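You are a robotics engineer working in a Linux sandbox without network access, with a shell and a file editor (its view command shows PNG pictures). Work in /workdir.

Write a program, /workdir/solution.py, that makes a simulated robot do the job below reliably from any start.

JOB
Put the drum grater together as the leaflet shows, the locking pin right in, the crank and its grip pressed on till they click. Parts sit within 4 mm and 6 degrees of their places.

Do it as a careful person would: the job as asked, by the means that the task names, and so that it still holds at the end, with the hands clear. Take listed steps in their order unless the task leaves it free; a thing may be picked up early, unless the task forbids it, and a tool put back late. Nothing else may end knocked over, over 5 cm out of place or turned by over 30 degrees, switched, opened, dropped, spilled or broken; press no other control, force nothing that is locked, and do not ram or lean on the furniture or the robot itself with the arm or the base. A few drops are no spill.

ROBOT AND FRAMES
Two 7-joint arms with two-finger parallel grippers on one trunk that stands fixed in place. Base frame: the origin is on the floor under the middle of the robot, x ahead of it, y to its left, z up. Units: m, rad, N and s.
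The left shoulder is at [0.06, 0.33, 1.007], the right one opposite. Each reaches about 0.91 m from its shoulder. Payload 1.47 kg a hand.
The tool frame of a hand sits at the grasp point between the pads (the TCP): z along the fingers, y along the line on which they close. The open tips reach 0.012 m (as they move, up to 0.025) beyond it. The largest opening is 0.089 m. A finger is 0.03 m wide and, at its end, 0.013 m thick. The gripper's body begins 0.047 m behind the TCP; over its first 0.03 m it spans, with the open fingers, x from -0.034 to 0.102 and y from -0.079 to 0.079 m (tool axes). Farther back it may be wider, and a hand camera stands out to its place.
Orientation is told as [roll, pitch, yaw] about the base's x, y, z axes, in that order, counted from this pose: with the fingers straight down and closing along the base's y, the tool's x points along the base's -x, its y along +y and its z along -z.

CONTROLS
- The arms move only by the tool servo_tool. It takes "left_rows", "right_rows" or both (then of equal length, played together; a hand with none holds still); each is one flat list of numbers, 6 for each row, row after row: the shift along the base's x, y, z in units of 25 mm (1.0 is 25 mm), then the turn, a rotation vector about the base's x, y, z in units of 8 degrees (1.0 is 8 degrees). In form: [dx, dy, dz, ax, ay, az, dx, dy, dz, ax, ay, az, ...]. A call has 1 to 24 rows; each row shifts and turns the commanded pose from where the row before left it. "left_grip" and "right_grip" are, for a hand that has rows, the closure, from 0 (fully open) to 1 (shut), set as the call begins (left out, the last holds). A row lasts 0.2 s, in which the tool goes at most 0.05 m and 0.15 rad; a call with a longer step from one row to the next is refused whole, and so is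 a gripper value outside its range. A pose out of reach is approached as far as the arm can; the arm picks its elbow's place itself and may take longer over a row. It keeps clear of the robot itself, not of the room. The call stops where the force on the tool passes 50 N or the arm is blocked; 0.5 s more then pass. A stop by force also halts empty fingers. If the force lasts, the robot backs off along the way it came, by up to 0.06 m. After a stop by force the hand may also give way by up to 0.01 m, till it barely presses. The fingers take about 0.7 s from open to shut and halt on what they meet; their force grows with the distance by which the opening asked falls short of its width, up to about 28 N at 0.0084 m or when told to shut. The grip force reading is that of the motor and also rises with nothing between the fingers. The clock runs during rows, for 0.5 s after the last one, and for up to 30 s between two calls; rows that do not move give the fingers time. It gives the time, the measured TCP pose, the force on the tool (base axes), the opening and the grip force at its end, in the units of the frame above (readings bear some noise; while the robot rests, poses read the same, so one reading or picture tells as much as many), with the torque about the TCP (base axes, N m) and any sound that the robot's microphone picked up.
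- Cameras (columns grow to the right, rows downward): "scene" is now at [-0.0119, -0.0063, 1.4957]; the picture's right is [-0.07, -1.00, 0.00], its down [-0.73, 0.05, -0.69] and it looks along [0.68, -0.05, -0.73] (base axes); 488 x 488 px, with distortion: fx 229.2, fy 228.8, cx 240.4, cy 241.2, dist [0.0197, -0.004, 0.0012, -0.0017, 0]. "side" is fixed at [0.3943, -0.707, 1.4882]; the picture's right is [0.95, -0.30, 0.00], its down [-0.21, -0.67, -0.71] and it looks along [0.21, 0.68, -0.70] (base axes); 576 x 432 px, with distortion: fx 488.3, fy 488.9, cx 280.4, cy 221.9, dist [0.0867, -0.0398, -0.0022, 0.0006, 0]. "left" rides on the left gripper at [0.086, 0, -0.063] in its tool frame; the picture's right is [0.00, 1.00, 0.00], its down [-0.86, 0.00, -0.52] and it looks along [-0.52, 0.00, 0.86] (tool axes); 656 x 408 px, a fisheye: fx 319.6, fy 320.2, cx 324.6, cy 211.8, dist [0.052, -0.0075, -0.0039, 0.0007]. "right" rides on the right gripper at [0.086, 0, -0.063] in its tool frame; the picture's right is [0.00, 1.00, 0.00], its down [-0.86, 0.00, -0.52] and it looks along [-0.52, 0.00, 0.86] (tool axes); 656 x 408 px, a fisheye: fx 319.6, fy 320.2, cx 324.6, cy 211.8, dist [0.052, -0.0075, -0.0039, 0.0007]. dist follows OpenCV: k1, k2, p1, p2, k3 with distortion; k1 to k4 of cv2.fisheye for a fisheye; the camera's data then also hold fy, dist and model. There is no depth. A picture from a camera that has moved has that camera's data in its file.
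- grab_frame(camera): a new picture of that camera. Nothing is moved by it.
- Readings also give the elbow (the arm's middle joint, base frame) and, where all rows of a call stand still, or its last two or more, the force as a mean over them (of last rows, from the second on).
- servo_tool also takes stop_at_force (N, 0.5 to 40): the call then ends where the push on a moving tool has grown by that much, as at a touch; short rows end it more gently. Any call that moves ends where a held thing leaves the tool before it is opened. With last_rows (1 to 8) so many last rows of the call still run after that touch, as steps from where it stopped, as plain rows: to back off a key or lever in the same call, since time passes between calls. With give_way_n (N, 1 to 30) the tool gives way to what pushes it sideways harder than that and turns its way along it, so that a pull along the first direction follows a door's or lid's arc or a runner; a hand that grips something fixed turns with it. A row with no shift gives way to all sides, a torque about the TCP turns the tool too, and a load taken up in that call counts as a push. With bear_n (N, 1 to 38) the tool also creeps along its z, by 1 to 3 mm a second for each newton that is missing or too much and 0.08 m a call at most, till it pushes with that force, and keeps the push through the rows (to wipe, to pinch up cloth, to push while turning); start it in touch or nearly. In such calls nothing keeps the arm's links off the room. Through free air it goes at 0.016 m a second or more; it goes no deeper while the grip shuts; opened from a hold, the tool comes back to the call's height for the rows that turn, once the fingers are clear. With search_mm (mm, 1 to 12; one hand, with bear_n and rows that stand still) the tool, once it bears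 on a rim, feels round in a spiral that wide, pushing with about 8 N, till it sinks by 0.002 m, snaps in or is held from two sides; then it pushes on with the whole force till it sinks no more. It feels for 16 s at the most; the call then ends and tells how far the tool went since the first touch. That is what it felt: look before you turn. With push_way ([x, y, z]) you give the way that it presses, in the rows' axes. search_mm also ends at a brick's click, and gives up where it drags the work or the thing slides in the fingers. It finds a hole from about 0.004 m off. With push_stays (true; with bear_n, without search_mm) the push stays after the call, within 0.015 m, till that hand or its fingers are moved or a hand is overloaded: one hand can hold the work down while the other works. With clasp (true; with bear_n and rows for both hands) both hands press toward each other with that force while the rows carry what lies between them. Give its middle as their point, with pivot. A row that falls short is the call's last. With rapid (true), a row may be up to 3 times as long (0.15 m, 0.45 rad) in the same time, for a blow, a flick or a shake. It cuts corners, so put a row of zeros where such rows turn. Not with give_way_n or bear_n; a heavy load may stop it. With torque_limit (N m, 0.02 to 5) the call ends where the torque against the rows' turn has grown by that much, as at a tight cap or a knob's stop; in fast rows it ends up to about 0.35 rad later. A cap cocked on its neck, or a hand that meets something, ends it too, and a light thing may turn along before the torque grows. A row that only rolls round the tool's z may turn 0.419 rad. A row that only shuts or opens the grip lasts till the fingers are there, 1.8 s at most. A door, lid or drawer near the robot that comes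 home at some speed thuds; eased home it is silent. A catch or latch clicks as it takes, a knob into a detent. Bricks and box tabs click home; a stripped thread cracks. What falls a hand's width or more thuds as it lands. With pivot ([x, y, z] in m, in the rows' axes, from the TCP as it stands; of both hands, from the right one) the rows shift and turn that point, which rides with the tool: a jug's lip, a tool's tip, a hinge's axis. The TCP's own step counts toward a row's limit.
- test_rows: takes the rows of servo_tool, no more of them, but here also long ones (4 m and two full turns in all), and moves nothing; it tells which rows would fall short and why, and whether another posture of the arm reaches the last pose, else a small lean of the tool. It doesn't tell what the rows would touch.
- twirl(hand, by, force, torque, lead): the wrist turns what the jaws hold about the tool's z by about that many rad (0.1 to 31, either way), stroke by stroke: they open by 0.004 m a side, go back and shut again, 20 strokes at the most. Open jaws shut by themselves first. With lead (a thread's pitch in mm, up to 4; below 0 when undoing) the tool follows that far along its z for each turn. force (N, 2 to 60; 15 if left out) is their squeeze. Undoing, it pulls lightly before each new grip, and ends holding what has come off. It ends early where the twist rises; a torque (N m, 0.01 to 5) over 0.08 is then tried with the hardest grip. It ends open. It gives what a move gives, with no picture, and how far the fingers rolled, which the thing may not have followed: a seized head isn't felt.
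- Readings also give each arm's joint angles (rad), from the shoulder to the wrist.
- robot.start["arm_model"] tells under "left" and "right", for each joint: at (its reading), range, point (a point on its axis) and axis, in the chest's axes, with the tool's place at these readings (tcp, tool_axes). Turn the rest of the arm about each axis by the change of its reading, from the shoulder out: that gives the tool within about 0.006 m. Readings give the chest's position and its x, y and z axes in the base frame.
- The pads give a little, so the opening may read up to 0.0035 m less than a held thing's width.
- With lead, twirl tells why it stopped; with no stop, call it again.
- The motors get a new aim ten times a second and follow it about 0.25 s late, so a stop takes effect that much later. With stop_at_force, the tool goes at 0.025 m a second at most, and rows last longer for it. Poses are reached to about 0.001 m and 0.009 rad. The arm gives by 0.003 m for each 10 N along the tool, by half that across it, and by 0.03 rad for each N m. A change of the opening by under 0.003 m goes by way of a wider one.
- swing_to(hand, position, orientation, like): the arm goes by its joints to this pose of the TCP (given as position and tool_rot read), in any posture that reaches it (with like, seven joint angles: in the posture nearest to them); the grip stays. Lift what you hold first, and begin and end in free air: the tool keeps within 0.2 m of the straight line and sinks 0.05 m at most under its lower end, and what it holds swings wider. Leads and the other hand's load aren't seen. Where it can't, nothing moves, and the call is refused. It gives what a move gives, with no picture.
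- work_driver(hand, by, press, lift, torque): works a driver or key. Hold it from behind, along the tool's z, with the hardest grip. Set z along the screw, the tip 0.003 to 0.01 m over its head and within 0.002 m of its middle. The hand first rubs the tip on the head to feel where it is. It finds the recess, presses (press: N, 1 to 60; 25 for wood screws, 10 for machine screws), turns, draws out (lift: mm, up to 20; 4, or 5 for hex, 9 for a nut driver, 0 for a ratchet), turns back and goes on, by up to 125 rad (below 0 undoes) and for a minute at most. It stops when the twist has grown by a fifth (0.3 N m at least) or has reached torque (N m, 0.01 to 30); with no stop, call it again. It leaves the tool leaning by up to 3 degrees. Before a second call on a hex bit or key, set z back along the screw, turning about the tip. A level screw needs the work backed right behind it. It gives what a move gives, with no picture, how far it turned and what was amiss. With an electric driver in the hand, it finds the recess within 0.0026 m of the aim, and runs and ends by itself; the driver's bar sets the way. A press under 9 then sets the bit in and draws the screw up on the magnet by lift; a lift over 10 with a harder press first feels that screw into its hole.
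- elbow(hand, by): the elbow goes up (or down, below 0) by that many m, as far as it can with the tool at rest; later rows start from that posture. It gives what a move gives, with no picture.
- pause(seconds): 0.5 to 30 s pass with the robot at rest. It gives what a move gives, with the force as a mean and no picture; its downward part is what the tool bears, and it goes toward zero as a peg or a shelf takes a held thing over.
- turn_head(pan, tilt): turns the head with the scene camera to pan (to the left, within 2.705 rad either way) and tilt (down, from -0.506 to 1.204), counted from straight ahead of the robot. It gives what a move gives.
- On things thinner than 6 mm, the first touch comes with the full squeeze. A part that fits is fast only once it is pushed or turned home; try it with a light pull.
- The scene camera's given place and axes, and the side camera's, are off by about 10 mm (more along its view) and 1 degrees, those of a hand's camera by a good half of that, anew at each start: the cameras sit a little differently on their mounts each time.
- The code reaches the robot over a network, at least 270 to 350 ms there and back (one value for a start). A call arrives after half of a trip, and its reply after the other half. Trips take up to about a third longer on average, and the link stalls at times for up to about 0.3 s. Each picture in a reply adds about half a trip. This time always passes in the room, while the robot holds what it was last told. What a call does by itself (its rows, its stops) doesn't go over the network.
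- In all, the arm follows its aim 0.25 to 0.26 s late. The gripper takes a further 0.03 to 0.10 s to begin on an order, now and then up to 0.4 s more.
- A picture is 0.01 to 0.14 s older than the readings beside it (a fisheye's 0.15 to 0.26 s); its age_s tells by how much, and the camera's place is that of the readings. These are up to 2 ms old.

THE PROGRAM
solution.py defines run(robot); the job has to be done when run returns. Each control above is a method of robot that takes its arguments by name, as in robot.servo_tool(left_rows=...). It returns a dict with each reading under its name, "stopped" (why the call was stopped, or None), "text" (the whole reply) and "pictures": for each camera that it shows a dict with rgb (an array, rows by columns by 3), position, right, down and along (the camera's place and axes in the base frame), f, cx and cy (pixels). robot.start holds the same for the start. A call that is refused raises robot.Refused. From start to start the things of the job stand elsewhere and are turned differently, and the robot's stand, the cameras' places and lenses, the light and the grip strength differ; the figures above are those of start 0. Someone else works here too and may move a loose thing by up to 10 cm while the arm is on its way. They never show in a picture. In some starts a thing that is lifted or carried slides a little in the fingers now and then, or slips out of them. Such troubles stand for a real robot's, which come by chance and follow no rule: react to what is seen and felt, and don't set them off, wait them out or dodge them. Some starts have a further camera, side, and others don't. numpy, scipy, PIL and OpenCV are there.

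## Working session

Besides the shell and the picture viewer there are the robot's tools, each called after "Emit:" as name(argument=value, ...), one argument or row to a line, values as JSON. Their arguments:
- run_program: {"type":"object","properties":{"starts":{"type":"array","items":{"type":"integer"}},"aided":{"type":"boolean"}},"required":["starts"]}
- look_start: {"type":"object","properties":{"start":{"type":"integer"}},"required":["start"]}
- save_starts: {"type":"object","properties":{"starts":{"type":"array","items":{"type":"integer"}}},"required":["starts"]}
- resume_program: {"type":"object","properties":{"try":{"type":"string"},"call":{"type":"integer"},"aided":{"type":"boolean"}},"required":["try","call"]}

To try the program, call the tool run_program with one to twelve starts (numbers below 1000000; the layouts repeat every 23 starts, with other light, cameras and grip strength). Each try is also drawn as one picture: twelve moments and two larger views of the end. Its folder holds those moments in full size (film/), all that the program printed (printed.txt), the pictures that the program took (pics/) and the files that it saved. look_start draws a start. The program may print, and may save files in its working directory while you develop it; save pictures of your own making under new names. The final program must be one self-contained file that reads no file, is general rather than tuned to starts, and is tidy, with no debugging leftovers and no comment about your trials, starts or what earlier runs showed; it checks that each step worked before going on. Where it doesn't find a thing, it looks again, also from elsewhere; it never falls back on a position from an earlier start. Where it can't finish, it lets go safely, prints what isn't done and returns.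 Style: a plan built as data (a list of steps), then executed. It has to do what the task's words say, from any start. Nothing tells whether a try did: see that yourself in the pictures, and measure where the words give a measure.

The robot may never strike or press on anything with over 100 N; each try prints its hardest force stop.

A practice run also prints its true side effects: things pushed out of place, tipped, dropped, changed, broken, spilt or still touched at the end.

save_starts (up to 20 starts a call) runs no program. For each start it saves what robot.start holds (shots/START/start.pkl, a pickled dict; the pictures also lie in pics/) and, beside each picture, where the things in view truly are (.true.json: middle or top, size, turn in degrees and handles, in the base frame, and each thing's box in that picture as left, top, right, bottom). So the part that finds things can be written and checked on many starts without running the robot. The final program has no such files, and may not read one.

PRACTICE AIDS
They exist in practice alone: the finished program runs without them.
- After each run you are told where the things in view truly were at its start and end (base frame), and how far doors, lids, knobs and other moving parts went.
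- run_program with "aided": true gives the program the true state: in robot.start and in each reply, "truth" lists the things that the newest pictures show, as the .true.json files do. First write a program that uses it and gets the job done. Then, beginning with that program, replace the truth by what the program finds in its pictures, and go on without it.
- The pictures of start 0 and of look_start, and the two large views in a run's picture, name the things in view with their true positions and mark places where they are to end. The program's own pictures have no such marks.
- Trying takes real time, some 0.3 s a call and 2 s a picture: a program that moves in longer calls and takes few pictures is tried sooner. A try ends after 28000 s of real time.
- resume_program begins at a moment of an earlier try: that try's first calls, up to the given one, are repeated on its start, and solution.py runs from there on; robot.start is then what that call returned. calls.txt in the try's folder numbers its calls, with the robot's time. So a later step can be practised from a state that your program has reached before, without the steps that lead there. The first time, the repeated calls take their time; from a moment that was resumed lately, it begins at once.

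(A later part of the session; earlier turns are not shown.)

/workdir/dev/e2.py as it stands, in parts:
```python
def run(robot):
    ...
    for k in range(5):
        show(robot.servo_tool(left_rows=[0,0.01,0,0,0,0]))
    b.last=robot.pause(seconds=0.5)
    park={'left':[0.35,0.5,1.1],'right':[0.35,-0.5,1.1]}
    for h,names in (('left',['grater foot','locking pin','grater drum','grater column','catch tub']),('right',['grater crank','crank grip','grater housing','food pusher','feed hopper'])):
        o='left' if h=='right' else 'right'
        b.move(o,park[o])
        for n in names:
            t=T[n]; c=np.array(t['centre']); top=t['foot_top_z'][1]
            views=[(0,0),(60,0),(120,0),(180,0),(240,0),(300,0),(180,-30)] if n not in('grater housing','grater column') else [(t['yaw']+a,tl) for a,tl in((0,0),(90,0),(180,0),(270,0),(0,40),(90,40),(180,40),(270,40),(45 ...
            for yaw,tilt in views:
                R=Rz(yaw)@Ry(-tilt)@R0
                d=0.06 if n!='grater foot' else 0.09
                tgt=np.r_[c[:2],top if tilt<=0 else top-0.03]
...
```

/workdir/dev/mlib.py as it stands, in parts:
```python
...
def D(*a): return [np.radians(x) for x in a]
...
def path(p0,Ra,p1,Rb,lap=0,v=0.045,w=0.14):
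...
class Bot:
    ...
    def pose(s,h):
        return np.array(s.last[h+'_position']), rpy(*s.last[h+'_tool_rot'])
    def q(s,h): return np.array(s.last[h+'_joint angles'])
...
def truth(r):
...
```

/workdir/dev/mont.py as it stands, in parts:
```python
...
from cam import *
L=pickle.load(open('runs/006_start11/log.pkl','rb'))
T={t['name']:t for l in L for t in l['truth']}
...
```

View /workdir/pics/m_drum.png

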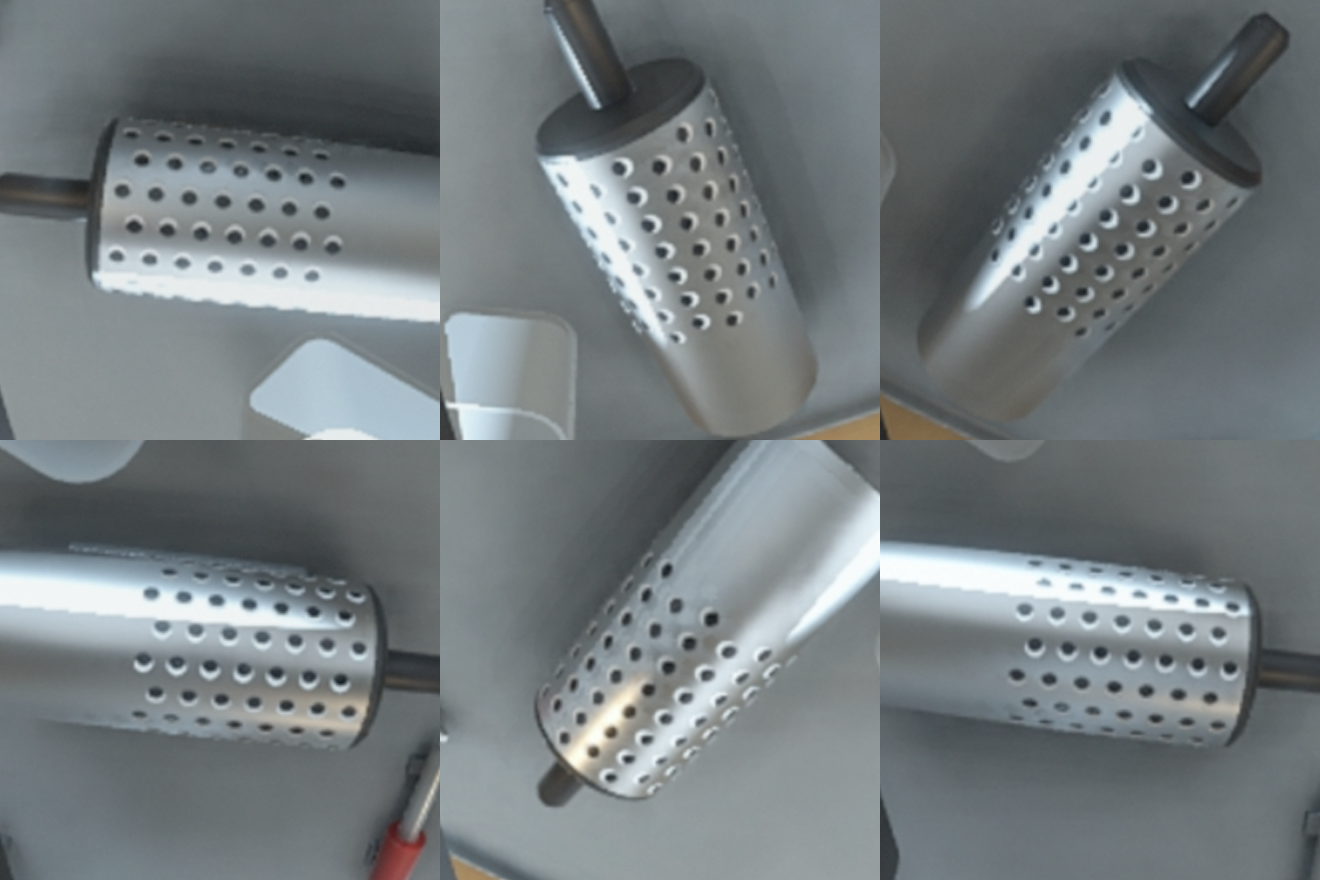

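View /workdir/pics/m_pin.png

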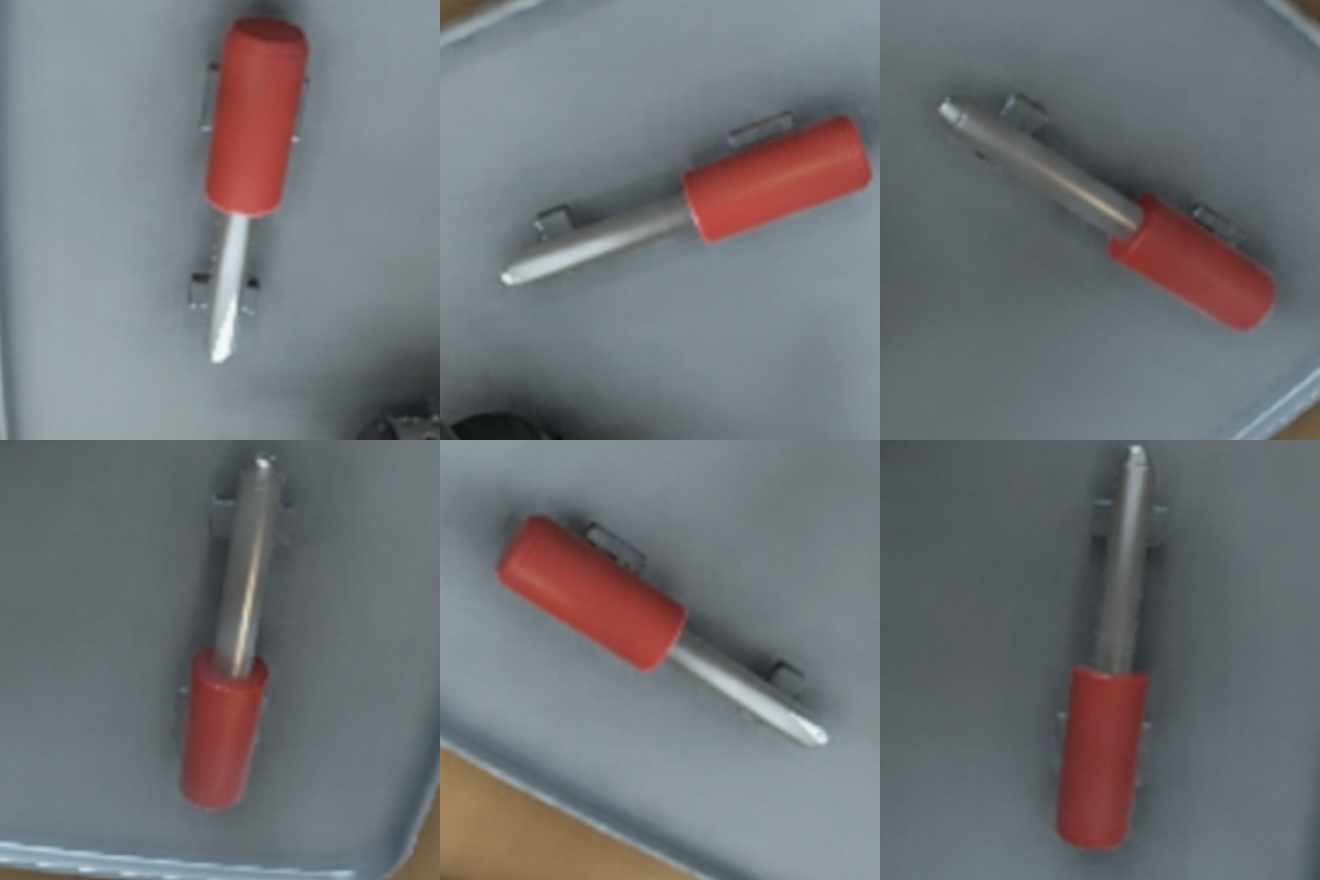

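View /workdir/pics/m_column.png

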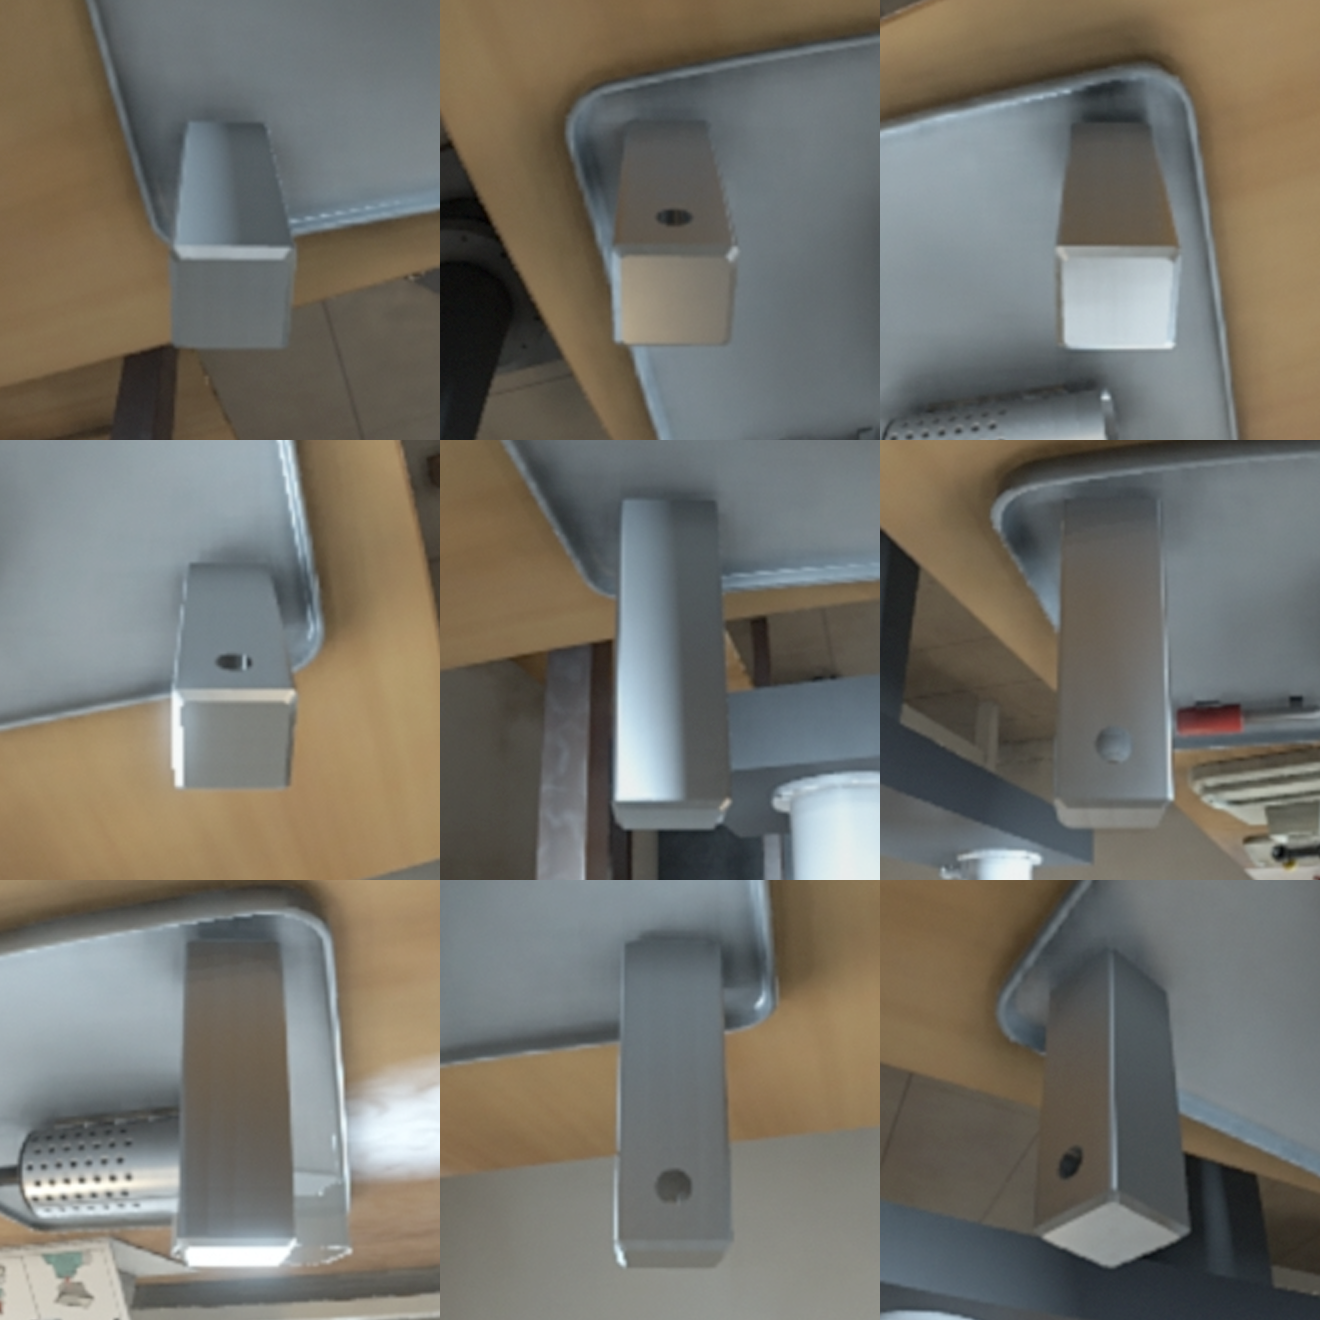

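View /workdir/pics/m_housing.png

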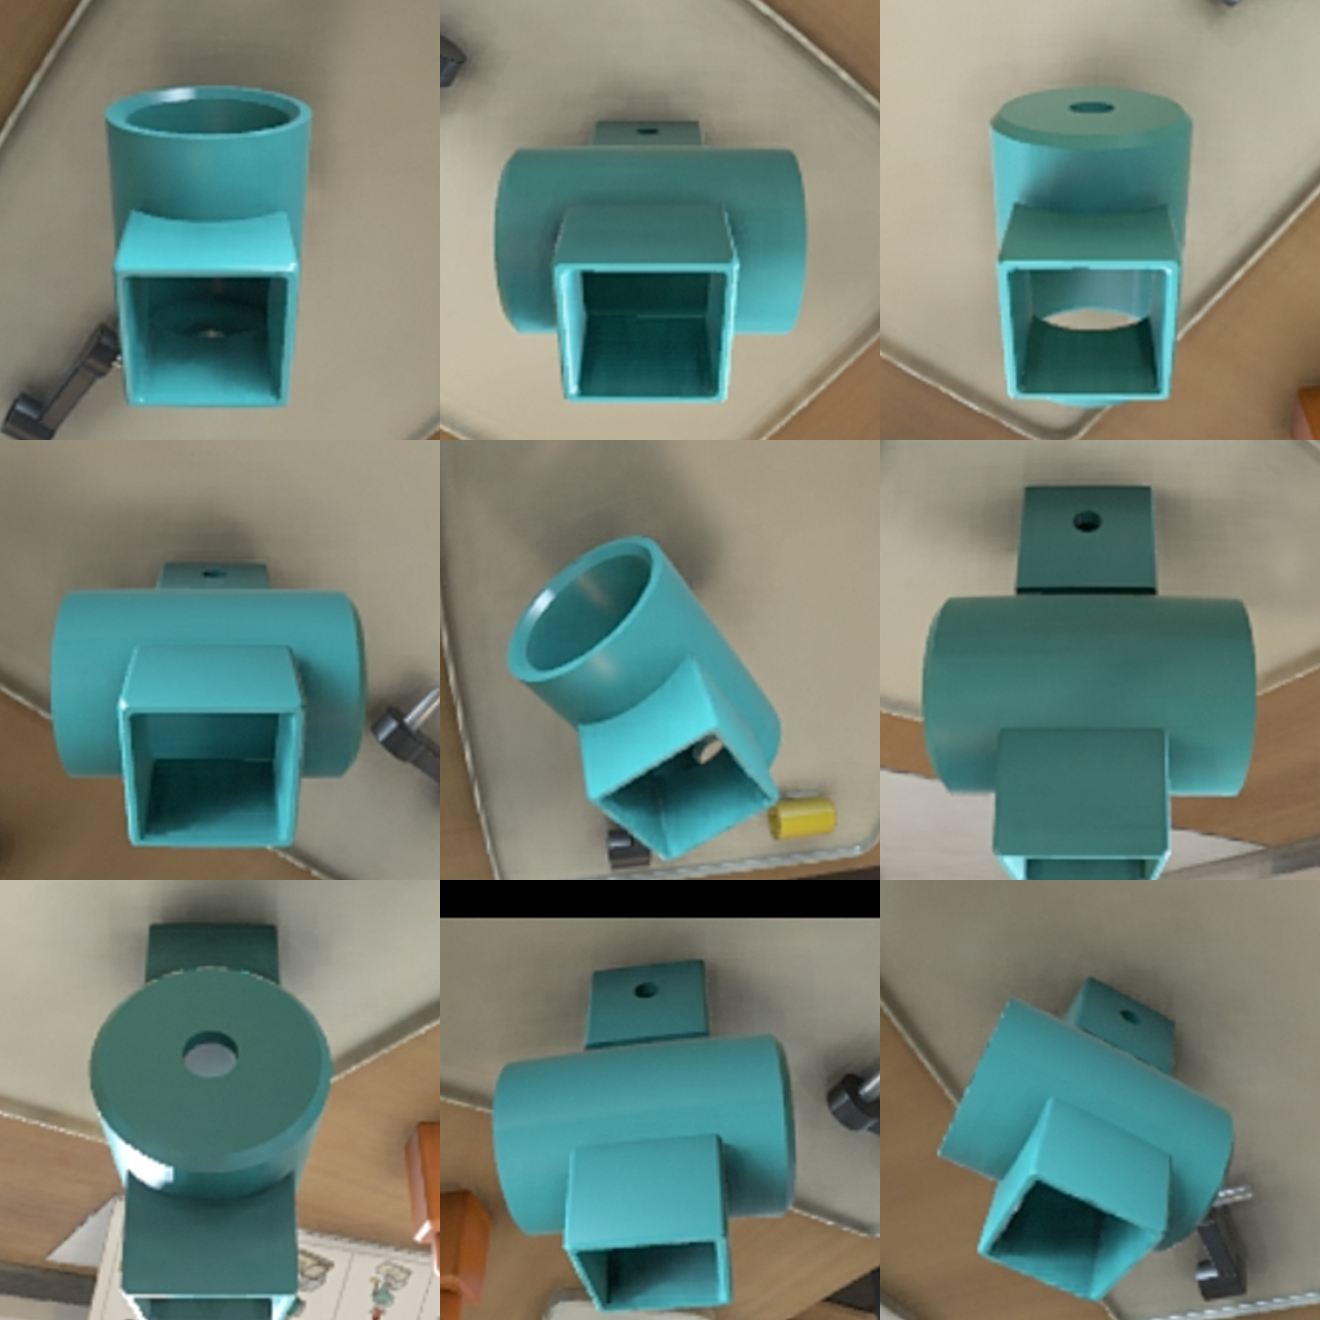

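View /workdir/pics/m_tub.png

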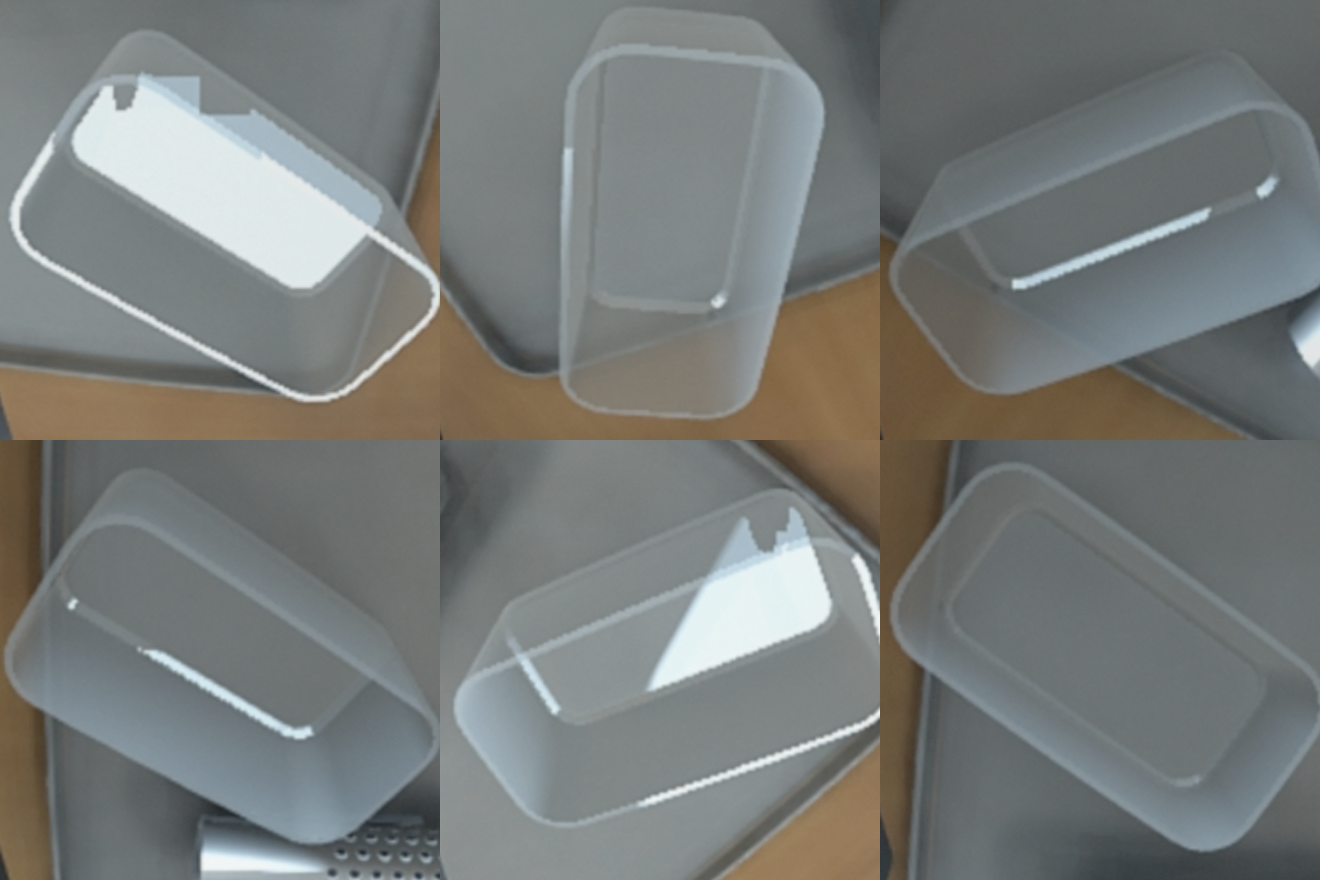

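View /workdir/pics/m_hopper.png

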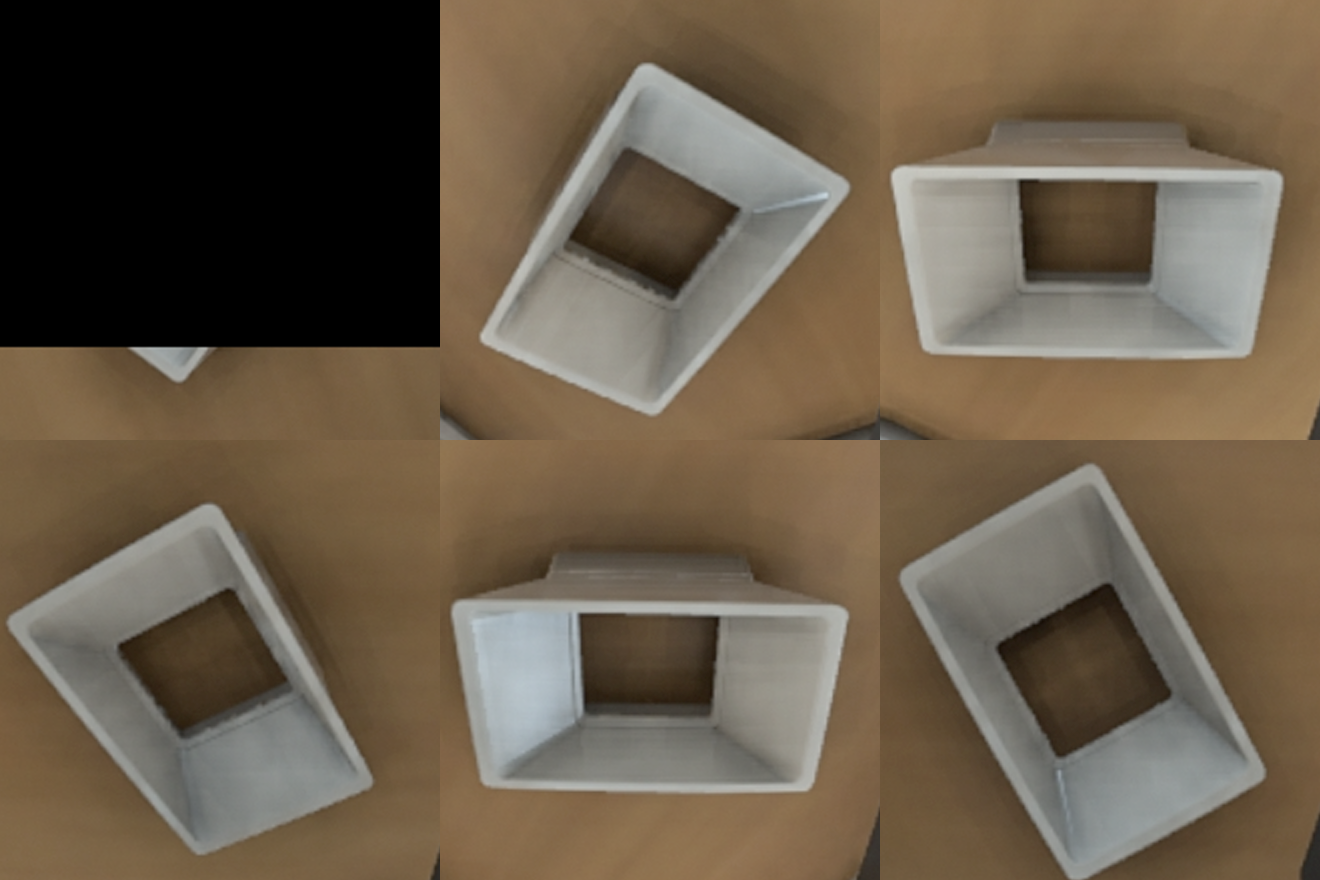

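View /workdir/pics/m_grip.png

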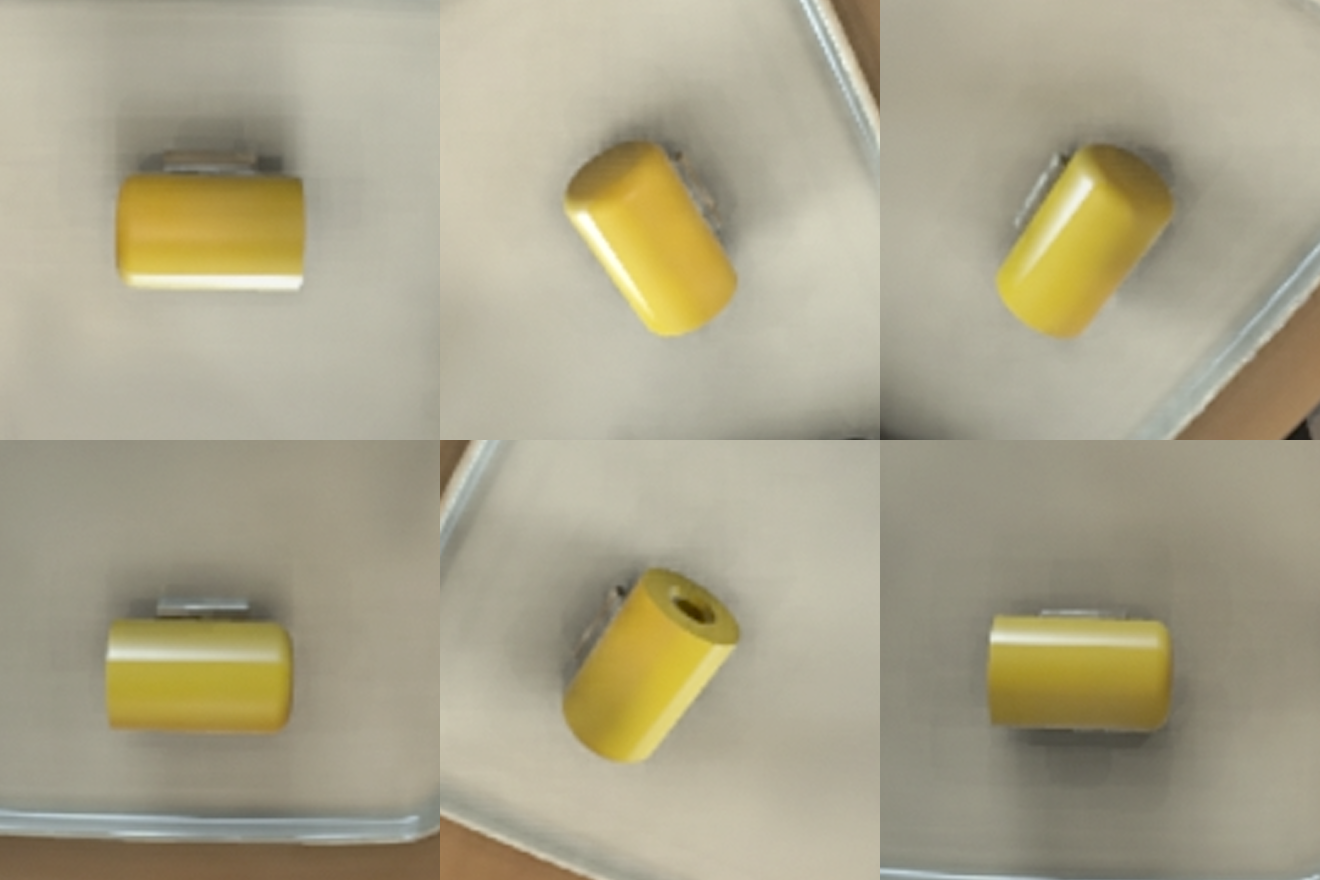

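```bash
cd /workdir
cat > dev/geo.py <<'E'
import numpy as np, cv2
from scipy.spatial.transform import Rotation as Rot
MM=1e-3
def turn(v): return cv2.Rodrigues(np.asarray(v,float))[0]
def pose(p=(0,0,0),R=None):
    T=np.eye(4); T[:3,3]=p
    if R is not None: T[:3,:3]=R
    return T
def rx(d): return turn([np.radians(d),0,0])
def ry(d): return turn([0,np.radians(d),0])
def rz(d): return turn([0,0,np.radians(d)])
def inv(T): return pose(-T[:3,:3].T@T[:3,3],T[:3,:3].T)
def apply(T,P): return P@T[:3,:3].T+T[:3,3]
def nudge(x): return pose(x[:3],turn(x[3:]))
def unit(v): return v/(np.linalg.norm(v,axis=-1,keepdims=True)+1e-12)
AXES={'z':np.eye(3),'x':ry(90),'y':rx(-90),'-y':rx(90),'-x':ry(-90)}
def loft(rings,axis='z',at=(0,0,0),k=6):
    """rings: (h,radius) or (h,a,b,r); mm"""
    out=[]
    for ring in rings:
        h,a,b,r=ring if len(ring)==4 else (ring[0],ring[1],ring[1],ring[1])
        pts=[]
        for i,(sx,sy) in enumerate(((1,1),(-1,1),(-1,-1),(1,-1))):
            if len(ring)==2: t=(i+np.arange(8)/8)*np.pi/2
            else: t=(i+(np.linspace(0,1,k+1) if k else np.array([.5])))*np.pi/2
            pts.append(np.c_[sx*(a-r)+r*np.cos(t),sy*(b-r)+r*np.sin(t),np.full(len(t),h)])
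        out.append(np.vstack(pts))
    return (np.array(out)@AXES[axis].T+np.array(at))*MM
class Shape:
    def __init__(s,lofts,step=0.003,clear=False,counts=None):
        E=[];tri=[]; ids=[]
        for li,V in enumerate(lofts):
            W=np.roll(V,-1,1)
            N=unit(np.cross(W[1:]-V[:-1],V[1:]-W[:-1]))
            n=V.shape[1]
            for i in range(1,len(V)-1):
                E.append(np.stack([V[i],W[i],N[i-1],N[i]],1)); ids+= [li*100+i]*n
            for i in range(len(V)-1):
                E.append(np.stack([V[i],V[i+1],np.roll(N[i],1,0),N[i]],1)); ids+= [li*100+50+i]*n
            tri+= [np.stack([V[:-1],W[:-1],W[1:]],2).reshape(-1,3,3),np.stack([V[:-1],W[1:],V[1:]],2).reshape(-1,3,3)]
        E=np.vstack(E); tri=np.vstack(tri)
        s.tri=tri[np.linalg.norm(np.cross(tri[:,1]-tri[:,0],tri[:,2]-tri[:,0]),axis=1)>3e-7]
        L=np.linalg.norm(E[:,1]-E[:,0],axis=1)
        s.counts=np.where(L>2e-4,np.ceil(L/step),0).astype(int) if counts is None else counts
        i=np.repeat(np.arange(len(E)),s.counts); f=(np.arange(len(i))-np.repeat(np.cumsum(s.counts)-s.counts,s.counts)+.5)/s.counts[i]
        s.p=E[i,0]+(E[i,1]-E[i,0])*f[:,None]; s.t=unit(E[i,1]-E[i,0]); s.n1=E[i,2]; s.n2=E[i,3]
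        s.w=L[i]/s.counts[i]/step; s.id=np.array(ids)[i]
        s.crease=np.sum(s.n1*s.n2,1)<0.87; s.clear=clear
    def edges(s,eye,others=None):
        d=eye-s.p; a=np.sum(s.n1*d,1)>0; b=np.sum(s.n2*d,1)>0
        i=np.flatnonzero((a!=b)|(s.crease&(a|s.clear)))
        P=s.p[i]+3e-4*unit(s.n1[i]+s.n2[i])
        keep=np.ones(len(i),bool) if s.clear else ~hidden(eye,P,s.tri)
        if others is not None: keep&=~hidden(eye,P,others)
        i=i[keep]
        return i,(a!=b)[i]
def hidden(eye,P,tri):
    t=(tri-eye).astype(np.float32); D=(P-eye).astype(np.float32)
    n=np.cross(t[:,1]-t[:,0],t[:,2]-t[:,0]); d=np.sum(n*t[:,0],1); f=d<0
    t,n,d=t[f],n[f],d[f]
    m=(D*(1-1e-3/np.linalg.norm(D,axis=1,keepdims=True)))@n.T<d
    for a,b in((0,1),(1,2),(2,0)): m&=D@np.cross(t[:,a],t[:,b]).T<=0
    return m.any(1)
def lens(c,q):
    r=np.hypot(q[...,0],q[...,1])+1e-12; th=np.arctan2(r,q[...,2]); t2=th*th; d=c['dist']
    s=th*(1+t2*(d[0]+t2*(d[1]+t2*(d[2]+t2*d[3]))))/r
    return np.stack([q[...,0]*s*c['f']+c['cx'],q[...,1]*s*c['fy']+c['cy']],-1)
def campose(c): return pose(c['position'],Rot.from_matrix(np.array([c['right'],c['down'],c['along']]).T).as_matrix())
def prep(rgb):
    return cv2.GaussianBlur(np.sqrt(rgb.astype(np.float32)+8)*20,(0,0),0.7)
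def peaks(img,u,n,reach):
    s=np.arange(-reach-1,reach+1.01,0.5); t=n[:,::-1]*[1,-1]
    prof=0
    for o in(-1.5,0,1.5):
        m=(u[:,None]+s[None,:,None]*n[:,None]+o*t[:,None]).astype(np.float32)
        prof=prof+cv2.remap(img,m,None,cv2.INTER_CUBIC,borderMode=cv2.BORDER_REPLICATE)/3
    g=prof[:,2:]-prof[:,:-2]; lum=g.mean(2,keepdims=True)
    g=np.sqrt(lum[...,0]**2+2*np.sum((g-lum)**2,2))
    a,b,c=g[:,:-2],g[:,1:-1],g[:,2:]
    top=(b>a)&(b>=c)
    off=s[2:-2]+0.25*np.where(top,(a-c)/np.minimum(a-2*b+c,-1e-6),0)
    st=np.where(top,b,0); k=np.argsort(-st,1)[:,:5]
    return np.take_along_axis(off,k,1),np.take_along_axis(st,k,1)
E
cat > dev/models0.py <<'E'
from geo import *
def hole(r,h,axis,at): return loft([(h+.05,r+.1),(h+.05,r),(h-3,r)],axis,at)
P={
'foot':dict(r=22,zt=14,ch=2,sx=18,sb=26,st=23,si=17.5,si2=15.5,bx=-64,ba=33,bb=59,br=16,bw=4,bh=19,za=100,zb=65),
'column':dict(a=15,ch=2,hz=80,hr=4.5,zc=93),
'housing':dict(sa=20,az=68,R=29,x0=-44,x1=44,ri=24,rc=26,ca=22,ci=19.5,hz=15,hr=4.5,er=6.5,ch=3,cx=0,sh=36),
'tub':dict(a=28,b=54,r=12,w=2,a0=26,b0=52),
'hopper':dict(a=46,b=29,r=2.5,w=3.5,ca=26,cb=26,ch=12,ta=19.5,tz=13),
'pusher':dict(a=17.5,h=58,kr=10,r=2),
'pin':dict(R=7.5,x0=-41,x1=-5,r=4,x2=34,x3=41,r3=1.5),
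'drum':dict(R=23,x0=-67.5,x1=36,x2=39.5,r2=21,r=5.5,x3=64,x4=67.5,r4=3.5,ri=22),
'crank':dict(R=11.5,x0=-23,x1=1,zh=31,zp=-31,R2=11.5,xb=-10,xa=-9,xa1=0,aw=7.5,r=3.5,x3=23,ri=6),
'grip':dict(R=11.5,x0=-19,x1=16,x2=19,r2=9,ri=4.5),
}
def build(n,p):
    g=type('g',(),p)
    if n=='foot': return [loft([(0,g.za,g.zb,g.r),(g.zt-g.ch,g.za,g.zb,g.r),(g.zt,g.za-g.ch,g.zb-g.ch,g.r-g.ch),(g.zt,0,0,0)]),
        loft([(g.zt+.1,g.sb+.1,g.sb+.1,0),(g.zt+.1,g.sb,g.sb,0),(44,g.st,g.st,0),(44,g.si,g.si,0),(41,g.si2,g.si2,0),(g.zt,g.si2,g.si2,0)],at=(g.sx,0,0),k=0),
        loft([(g.zt+.1,g.ba+.1,g.bb+.1,g.br+.1),(g.zt+.1,g.ba,g.bb,g.br),(g.bh,g.ba,g.bb,g.br),(g.bh,g.ba-g.bw,g.bb-g.bw,g.br-g.bw),(g.zt,g.ba-g.bw,g.bb-g.bw,g.br-g.bw)],at=(g.bx,0,0))]
    if n=='column': return [loft([(0,0,0,0),(0,g.a,g.a,0),(g.zc,g.a,g.a,0),(96,g.a-g.ch,g.a-g.ch,0),(96,0,0,0)],k=0),hole(g.hr,g.a,'y',(0,0,g.hz)),hole(g.hr,g.a,'-y',(0,0,g.hz))]
    if n=='housing': return [loft([(0,0,0,0),(0,g.sa,g.sa,0),(g.az-20,g.sa,g.sa,0)],k=0),
        loft([(g.x1-6,g.ri),(g.x0+2,g.ri),(g.x0,g.rc),(g.x0,g.R),(g.x1-g.ch,g.R),(g.x1,g.R-g.ch),(g.x1,g.er),(g.x1-6,g.er)],'x',(0,0,g.az)),
        loft([(g.az+15,g.ca,g.ca,0),(120,g.ca,g.ca,0),(120,g.ci,g.ci,0),(g.az+15,g.ci,g.ci,0)],at=(g.cx,0,0),k=0),hole(g.hr,g.sa,'y',(0,0,g.hz)),hole(g.hr,g.sa,'-y',(0,0,g.hz))]
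    if n=='tub': return [loft([(0,0,0,0),(0,g.a0,g.b0,g.r),(50,g.a,g.b,g.r),(50,g.a-g.w,g.b-g.w,g.r-g.w),(2,g.a0-g.w,g.b0-g.w,g.r-g.w)])]
    if n=='hopper': return [loft([(0,0,0,0),(0,g.ca,g.cb,2),(g.ch,g.ca,g.cb,2),(34,g.a,g.b,g.r),(34,g.a-g.w,g.b-g.w,2),(g.tz,g.ta,g.ta,2),(g.tz-2,g.ta,g.ta,2)],k=2)]
    if n=='pusher': return [loft([(0,0,0,0),(0,g.a,g.a,0),(g.h,g.a,g.a,0),(g.h,0,0,0)],k=0),loft([(g.h,g.kr),(80,g.kr),(82,g.kr-2),(82,0)])]
    if n=='pin': return [loft([(g.x0,0),(g.x0,g.R-1.5),(g.x0+1.5,g.R),(g.x1,g.R),(g.x1,g.r),(g.x2,g.r),(g.x3,g.r3),(g.x3,0)],'x')]
    if n=='drum': return [loft([(g.x1,g.ri),(g.x0,g.ri),(g.x0,g.R),(g.x1,g.R),(g.x2,g.r2),(g.x2,g.r),(g.x3,g.r),(g.x4,g.r4),(g.x4,0)],'x')]
    if n=='crank': return [loft([(g.x0+5,g.ri),(g.x0,g.ri),(g.x0,g.R),(g.x1,g.R),(g.x1,0)],'x',(0,0,g.zh)),
        loft([(g.xb,0),(g.xb,g.R2),(g.x1,g.R2),(g.x1,g.r),(g.x3-1,g.r),(g.x3,g.r-1),(g.x3,0)],'x',(0,0,g.zp)),
        loft([(g.zp,(g.xa1-g.xa)/2,g.aw,0),(g.zh,(g.xa1-g.xa)/2,g.aw,0)],at=((g.xa+g.xa1)/2,0,0),k=0)]
    if n=='grip': return [loft([(g.x0+5,g.ri),(g.x0,g.ri),(g.x0,g.R),(g.x1,g.R),(g.x2,g.r2),(g.x2,0)],'x')]
E
cat > dev/dims.py <<'E'
import sys,pickle,json,os; sys.path.insert(0,'dev')
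from models0 import *
np.set_printoptions(precision=2,suppress=True,linewidth=160)
L=pickle.load(open('runs/006_start11/log.pkl','rb'))
T={t['name'].split()[-1]:t for l in L for t in l['truth']}
def truepose(n):
    t=T[n]; c=np.array(t['centre'])
    if n in('pin',): return pose(c,rz(t['yaw']+90))
    if n=='drum': return pose(c,rz(-97))
    if n=='grip': return pose(c,rz(t['yaw']+180))
    if n=='crank': return pose(c,rz(t['yaw']-90)@rx(90))
    return pose([c[0],c[1],t['foot_top_z'][0]],rz(t['yaw']))
names=list(P)
S=dict(P=P,X={n:truepose(n) for n in names},H={'left':np.eye(4),'right':np.eye(4)})
if os.path.exists('dims.pkl') and 'new' not in sys.argv:
    S=pickle.load(open('dims.pkl','rb'))
    for n in P:
        for k in P[n]: S['P'][n].setdefault(k,P[n][k])
views=[dict(n=l['tag'].split()[-1],h=l['cam'],c=l['pic'],C=campose(l['pic']),img=prep(l['pic']['rgb'])) for l in L]
views=[v for v in views if np.linalg.norm(v['C'][:3,3]-T[v['n']]['centre'])<0.235 and v['n']!='pusher' and np.abs(lens(v['c'],apply(inv(v['C']),np.array(T[v['n']]['centre'])))-[328,204]).max()<110]
def proj(v,X,H,p): return lens(v['c'],apply(inv(v['C']@H)@X,p))
def step(sig,reach,free,only=None):
    use=[n for n in names if n!='pusher' and (only is None or n in only)]
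    idx={'left':0,'right':6}; k=12
    for n in use: idx[n]=k; k+=3+len(S['P'][n])
    A=np.zeros((k,k)); b=np.zeros(k); rows=[]
    for n in use:
        p=S['P'][n]; sh=Shape(build(n,p),clear=n=='tub'); X=S['X'][n]
        alt=[Shape(build(n,{**p,q:p[q]+.1}),counts=sh.counts).p for q in p] if free else []
        for v in views:
            if v['n']!=n: continue
            H=S['H'][v['h']]; i,sil=sh.edges((inv(X)@v['C']@H)[:3,3])
            u=proj(v,X,H,sh.p[i]); ok=(u[:,1]>5)&(u[:,1]<400)&~((u[:,1]>255)&(np.abs(u[:,0]-325)>110)); i=i[ok]; u=u[ok]
            t=unit(proj(v,X,H,sh.p[i]+1e-4*sh.t[i])-u); nn=t[:,::-1]*[1,-1]
            off,st=peaks(v['img'],u,nn,reach)
            J=np.zeros((len(i),k))
            for j in range(6): J[:,idx[v['h']]+j]=np.sum((proj(v,X,H@nudge(np.eye(6)[j]*(1e-4 if j<3 else 1e-4*10)),sh.p[i])-u)*nn,1)*10
            for j,d in enumerate((0,1,5)):
                e=np.eye(6)[d]*(1e-4 if d<3 else 1e-3); X2=pose(X[:3,3]+e[:3],turn(e[3:])@X[:3,:3]); J[:,idx[n]+j]=np.sum((proj(v,X2,H,sh.p[i])-u)*nn,1)*10
            for j,a in enumerate(alt): J[:,idx[n]+3+j]=np.sum((proj(v,X,H,a[i])-u)*nn,1)*10
            rows.append((J,off,st,sh.w[i],sh.id[i],[n]*len(i)))
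    J,off,st,w,ids,nm=[np.concatenate(x) for x in zip(*rows)]
    x=np.zeros(k); q=st**2/(st**2+6**2)
    for it in range(8):
        e=off-(J@x)[:,None]; r=q*np.exp(-e**2/2/sig**2); r/=r.sum(1,keepdims=True)+0.15
        W=r.sum(1)*w; m=(r*off).sum(1)/(r.sum(1)+1e-9)
        x=np.linalg.solve(J.T@(J*W[:,None])+np.eye(k)*3,J.T@(W*m))
    for h in('left','right'): S['H'][h]=S['H'][h]@nudge(x[idx[h]:idx[h]+6]*[1e-3,1e-3,1e-3,1e-2,1e-2,1e-2])
    for n in use:
        d=x[idx[n]:]; X=S['X'][n]; S['X'][n]=pose(X[:3,3]+[d[0]*1e-3,d[1]*1e-3,0],turn([0,0,d[2]*1e-2])@X[:3,:3])
        if free:
            for j,qq in enumerate(S['P'][n]): S['P'][n][qq]+=d[3+j]
    res=m-J@x; nm=np.array(nm)
    print(sig,' '.join(f"{n}:{W[nm==n].sum()/w[nm==n].sum():.2f}/{np.sqrt(np.average(res[nm==n]**2,weights=W[nm==n])):.2f}" for n in use))
    return nm,ids,W,w,res
def draw(n,sel,h=100,Z=3):
    sh=Shape(build(n,S['P'][n]),step=0.002,clear=n=='tub'); X=S['X'][n]; tiles=[]
    vs=[v for v in views if v['n']==n]
    for v in [vs[i] for i in sel]:
        H=S['H'][v['h']]; i,_=sh.edges((inv(X)@v['C']@H)[:3,3]); u=proj(v,X,H,sh.p[i]); c=(u.max(0)+u.min(0))/2; Z=250/max((u.max(0)-u.min(0)).max()/2+8,50)
        im=cv2.warpAffine(v['c']['rgb'],np.c_[np.eye(2)*Z,250-c*Z],(500,500),flags=cv2.INTER_CUBIC); im=(255*(im/255)**.7).astype(np.uint8)
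        for a in (u-c)*Z+250: cv2.circle(im,tuple(np.round(a*8).astype(int)),7,(255,0,255),-1,cv2.LINE_AA,3)
        tiles.append(im)
    return np.hstack(tiles)
def report():
    for h in S['H']: print(h,S['H'][h][:3,3]*1e3,np.degrees(Rot.from_matrix(S['H'][h][:3,:3]).as_rotvec()))
    for n in names:
        d=S['X'][n]@inv(truepose(n)); print(n,(S['X'][n]-truepose(n))[:3,3]*1e3,round(np.degrees(np.arctan2(d[1,0],d[0,0])),1),{k:round(float(v),1) for k,v in S['P'][n].items()})
if __name__=='__main__':
    for sig in(8,8,6,4,3): step(sig,20,False)
    for sig in(4,4,3,3,2,2,1.5,1.5,1,1): step(sig,10,True)
    report(); pickle.dump(S,open('dims.pkl','wb'))
    cv2.imwrite('pics/fit.png',np.vstack([draw('foot',[0,1,6]),draw('housing',[0,4,5]),draw('hopper',[0,1,5])])[:,:,::-1])
E
time python3 dev/dims.py new
```

```text
8 foot:0.91/2.53 column:0.88/2.48 housing:0.89/2.56 tub:0.88/2.44 hopper:0.90/2.79 pin:0.90/2.84 drum:0.89/3.40 crank:0.89/2.64 grip:0.90/2.78
8 foot:0.92/2.59 column:0.89/2.49 housing:0.91/2.42 tub:0.88/2.44 hopper:0.91/2.67 pin:0.91/2.65 drum:0.90/3.38 crank:0.90/2.30 grip:0.91/2.33
6 foot:0.91/2.18 column:0.87/1.81 housing:0.90/1.92 tub:0.87/2.05 hopper:0.89/2.17 pin:0.90/2.05 drum:0.88/2.60 crank:0.89/1.82 grip:0.90/1.88
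4 foot:0.88/1.76 column:0.85/1.34 housing:0.88/1.45 tub:0.85/1.75 hopper:0.87/1.53 pin:0.87/1.49 drum:0.85/1.72 crank:0.87/1.23 grip:0.88/1.45
3 foot:0.85/1.54 column:0.84/1.11 housing:0.86/1.25 tub:0.82/1.51 hopper:0.84/1.18 pin:0.85/1.26 drum:0.83/1.31 crank:0.86/1.02 grip:0.86/1.20
4 foot:0.90/0.68 column:0.86/0.84 housing:0.89/1.02 tub:0.86/0.85 hopper:0.88/0.76 pin:0.88/0.96 drum:0.87/1.22 crank:0.88/0.87 grip:0.89/1.12
4 foot:0.90/0.68 column:0.86/0.86 housing:0.89/1.03 tub:0.86/0.85 hopper:0.88/0.86 pin:0.88/0.96 drum:0.87/1.28 crank:0.88/0.90 grip:0.89/1.07
3 foot:0.89/0.58 column:0.85/0.73 housing:0.88/0.89 tub:0.85/0.73 hopper:0.86/0.81 pin:0.87/0.94 drum:0.85/1.05 crank:0.87/0.79 grip:0.87/0.91
3 foot:0.89/0.57 column:0.85/0.72 housing:0.88/0.88 tub:0.85/0.73 hopper:0.88/0.57 pin:0.87/0.93 drum:0.86/0.99 crank:0.87/0.78 grip:0.87/0.89
2 foot:0.86/0.56 column:0.83/0.64 housing:0.85/0.82 tub:0.81/0.65 hopper:0.84/0.60 pin:0.84/0.92 drum:0.82/0.80 crank:0.84/0.65 grip:0.86/0.78
2 foot:0.86/0.53 column:0.83/0.64 housing:0.86/0.82 tub:0.81/0.65 hopper:0.83/0.69 pin:0.83/0.93 drum:0.82/0.79 crank:0.85/0.60 grip:0.85/0.79
1.5 foot:0.84/0.58 column:0.81/0.61 housing:0.83/0.78 tub:0.78/0.58 hopper:0.83/0.56 pin:0.80/0.91 drum:0.79/0.65 crank:0.83/0.52 grip:0.84/0.74
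1.5 foot:0.84/0.53 column:0.81/0.62 housing:0.83/0.82 tub:0.78/0.61 hopper:0.81/0.65 pin:0.80/0.91 drum:0.79/0.65 crank:0.83/0.53 grip:0.84/0.74
1 foot:0.80/0.56 column:0.76/0.58 housing:0.76/0.75 tub:0.74/0.59 hopper:0.80/0.51 pin:0.72/0.83 drum:0.75/0.58 crank:0.79/0.52 grip:0.81/0.65
1 foot:0.80/0.55 column:0.74/0.66 housing:0.76/0.74 tub:0.74/0.59 hopper:0.77/0.58 pin:0.72/0.82 drum:0.74/0.58 crank:0.79/0.52 grip:0.81/0.65
left [-4.26  0.02 -3.41] [-0.55  0.35 -0.12]
right [ 1.78 -3.47 -8.69] [-0.01  0.49 -0.24]
foot [ 1.32 -5.46  0.  ] 0.2 {'r': 24.2, 'zt': 13.6, 'ch': 0.1, 'sx': 18.6, 'sb': 25.0, 'st': 22.6, 'si': 17.8, 'si2': 15.3, 'bx': -62.3, 'ba': 28.6, 'bb': 57.2, 'br': 18.0, 'bw': 0.2, 'bh': 20.7, 'za': 92.7, 'zb': 64.6}
column [0.01 0.67 0.  ] -0.2 {'a': 14.2, 'ch': 1.2, 'hz': 79.4, 'hr': 4.4, 'zc': 95.6}
housing [-1.25 -0.24  0.  ] -0.0 {'sa': 20.5, 'az': 66.8, 'R': 29.9, 'x0': -45.1, 'x1': 41.1, 'ri': 30.1, 'rc': 29.9, 'ca': 21.3, 'ci': 20.4, 'hz': 15.8, 'hr': 4.1, 'er': 5.7, 'ch': 0.1, 'cx': 0.7, 'sh': 36.0}
tub [-0.12  0.58  0.  ] -0.4 {'a': 27.7, 'b': 53.3, 'r': 13.2, 'w': -0.0, 'a0': 24.6, 'b0': 52.1}
hopper [-0.33  0.97  0.  ] -0.4 {'a': 46.5, 'b': 29.5, 'r': 5.2, 'w': -0.0, 'ca': 27.4, 'cb': 26.1, 'ch': 12.7, 'ta': 18.8, 'tz': 13.7}
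pusher [0. 0. 0.] -0.0 {'a': 17.5, 'h': 58.0, 'kr': 10.0, 'r': 2.0}
pin [ 0.46 -0.06  0.  ] -1.3 {'R': 7.5, 'x0': -40.3, 'x1': -4.8, 'r': 0.0, 'x2': 33.6, 'x3': 40.8, 'r3': 0.0}
drum [0.85 1.74 0.  ] 0.3 {'R': 23.3, 'x0': -65.7, 'x1': 34.4, 'x2': 36.7, 'r2': 23.2, 'r': 5.4, 'x3': 66.3, 'x4': 67.9, 'r4': 3.2, 'ri': 22.4}
crank [-0.55  0.74  0.  ] -0.3 {'R': 11.6, 'x0': -22.8, 'x1': 1.0, 'zh': 31.3, 'zp': -31.4, 'R2': 11.7, 'xb': -10.7, 'xa': -10.1, 'xa1': 0.3, 'aw': 7.4, 'r': 2.1, 'x3': 24.4, 'ri': 7.4}
grip [-0.3   0.41  0.  ] 0.1 {'R': 11.8, 'x0': -19.4, 'x1': 17.2, 'x2': 18.4, 'r2': 9.3, 'ri': 0.9}
real	0m19.610s
user	0m29.572s
sys	0m1.018s
```

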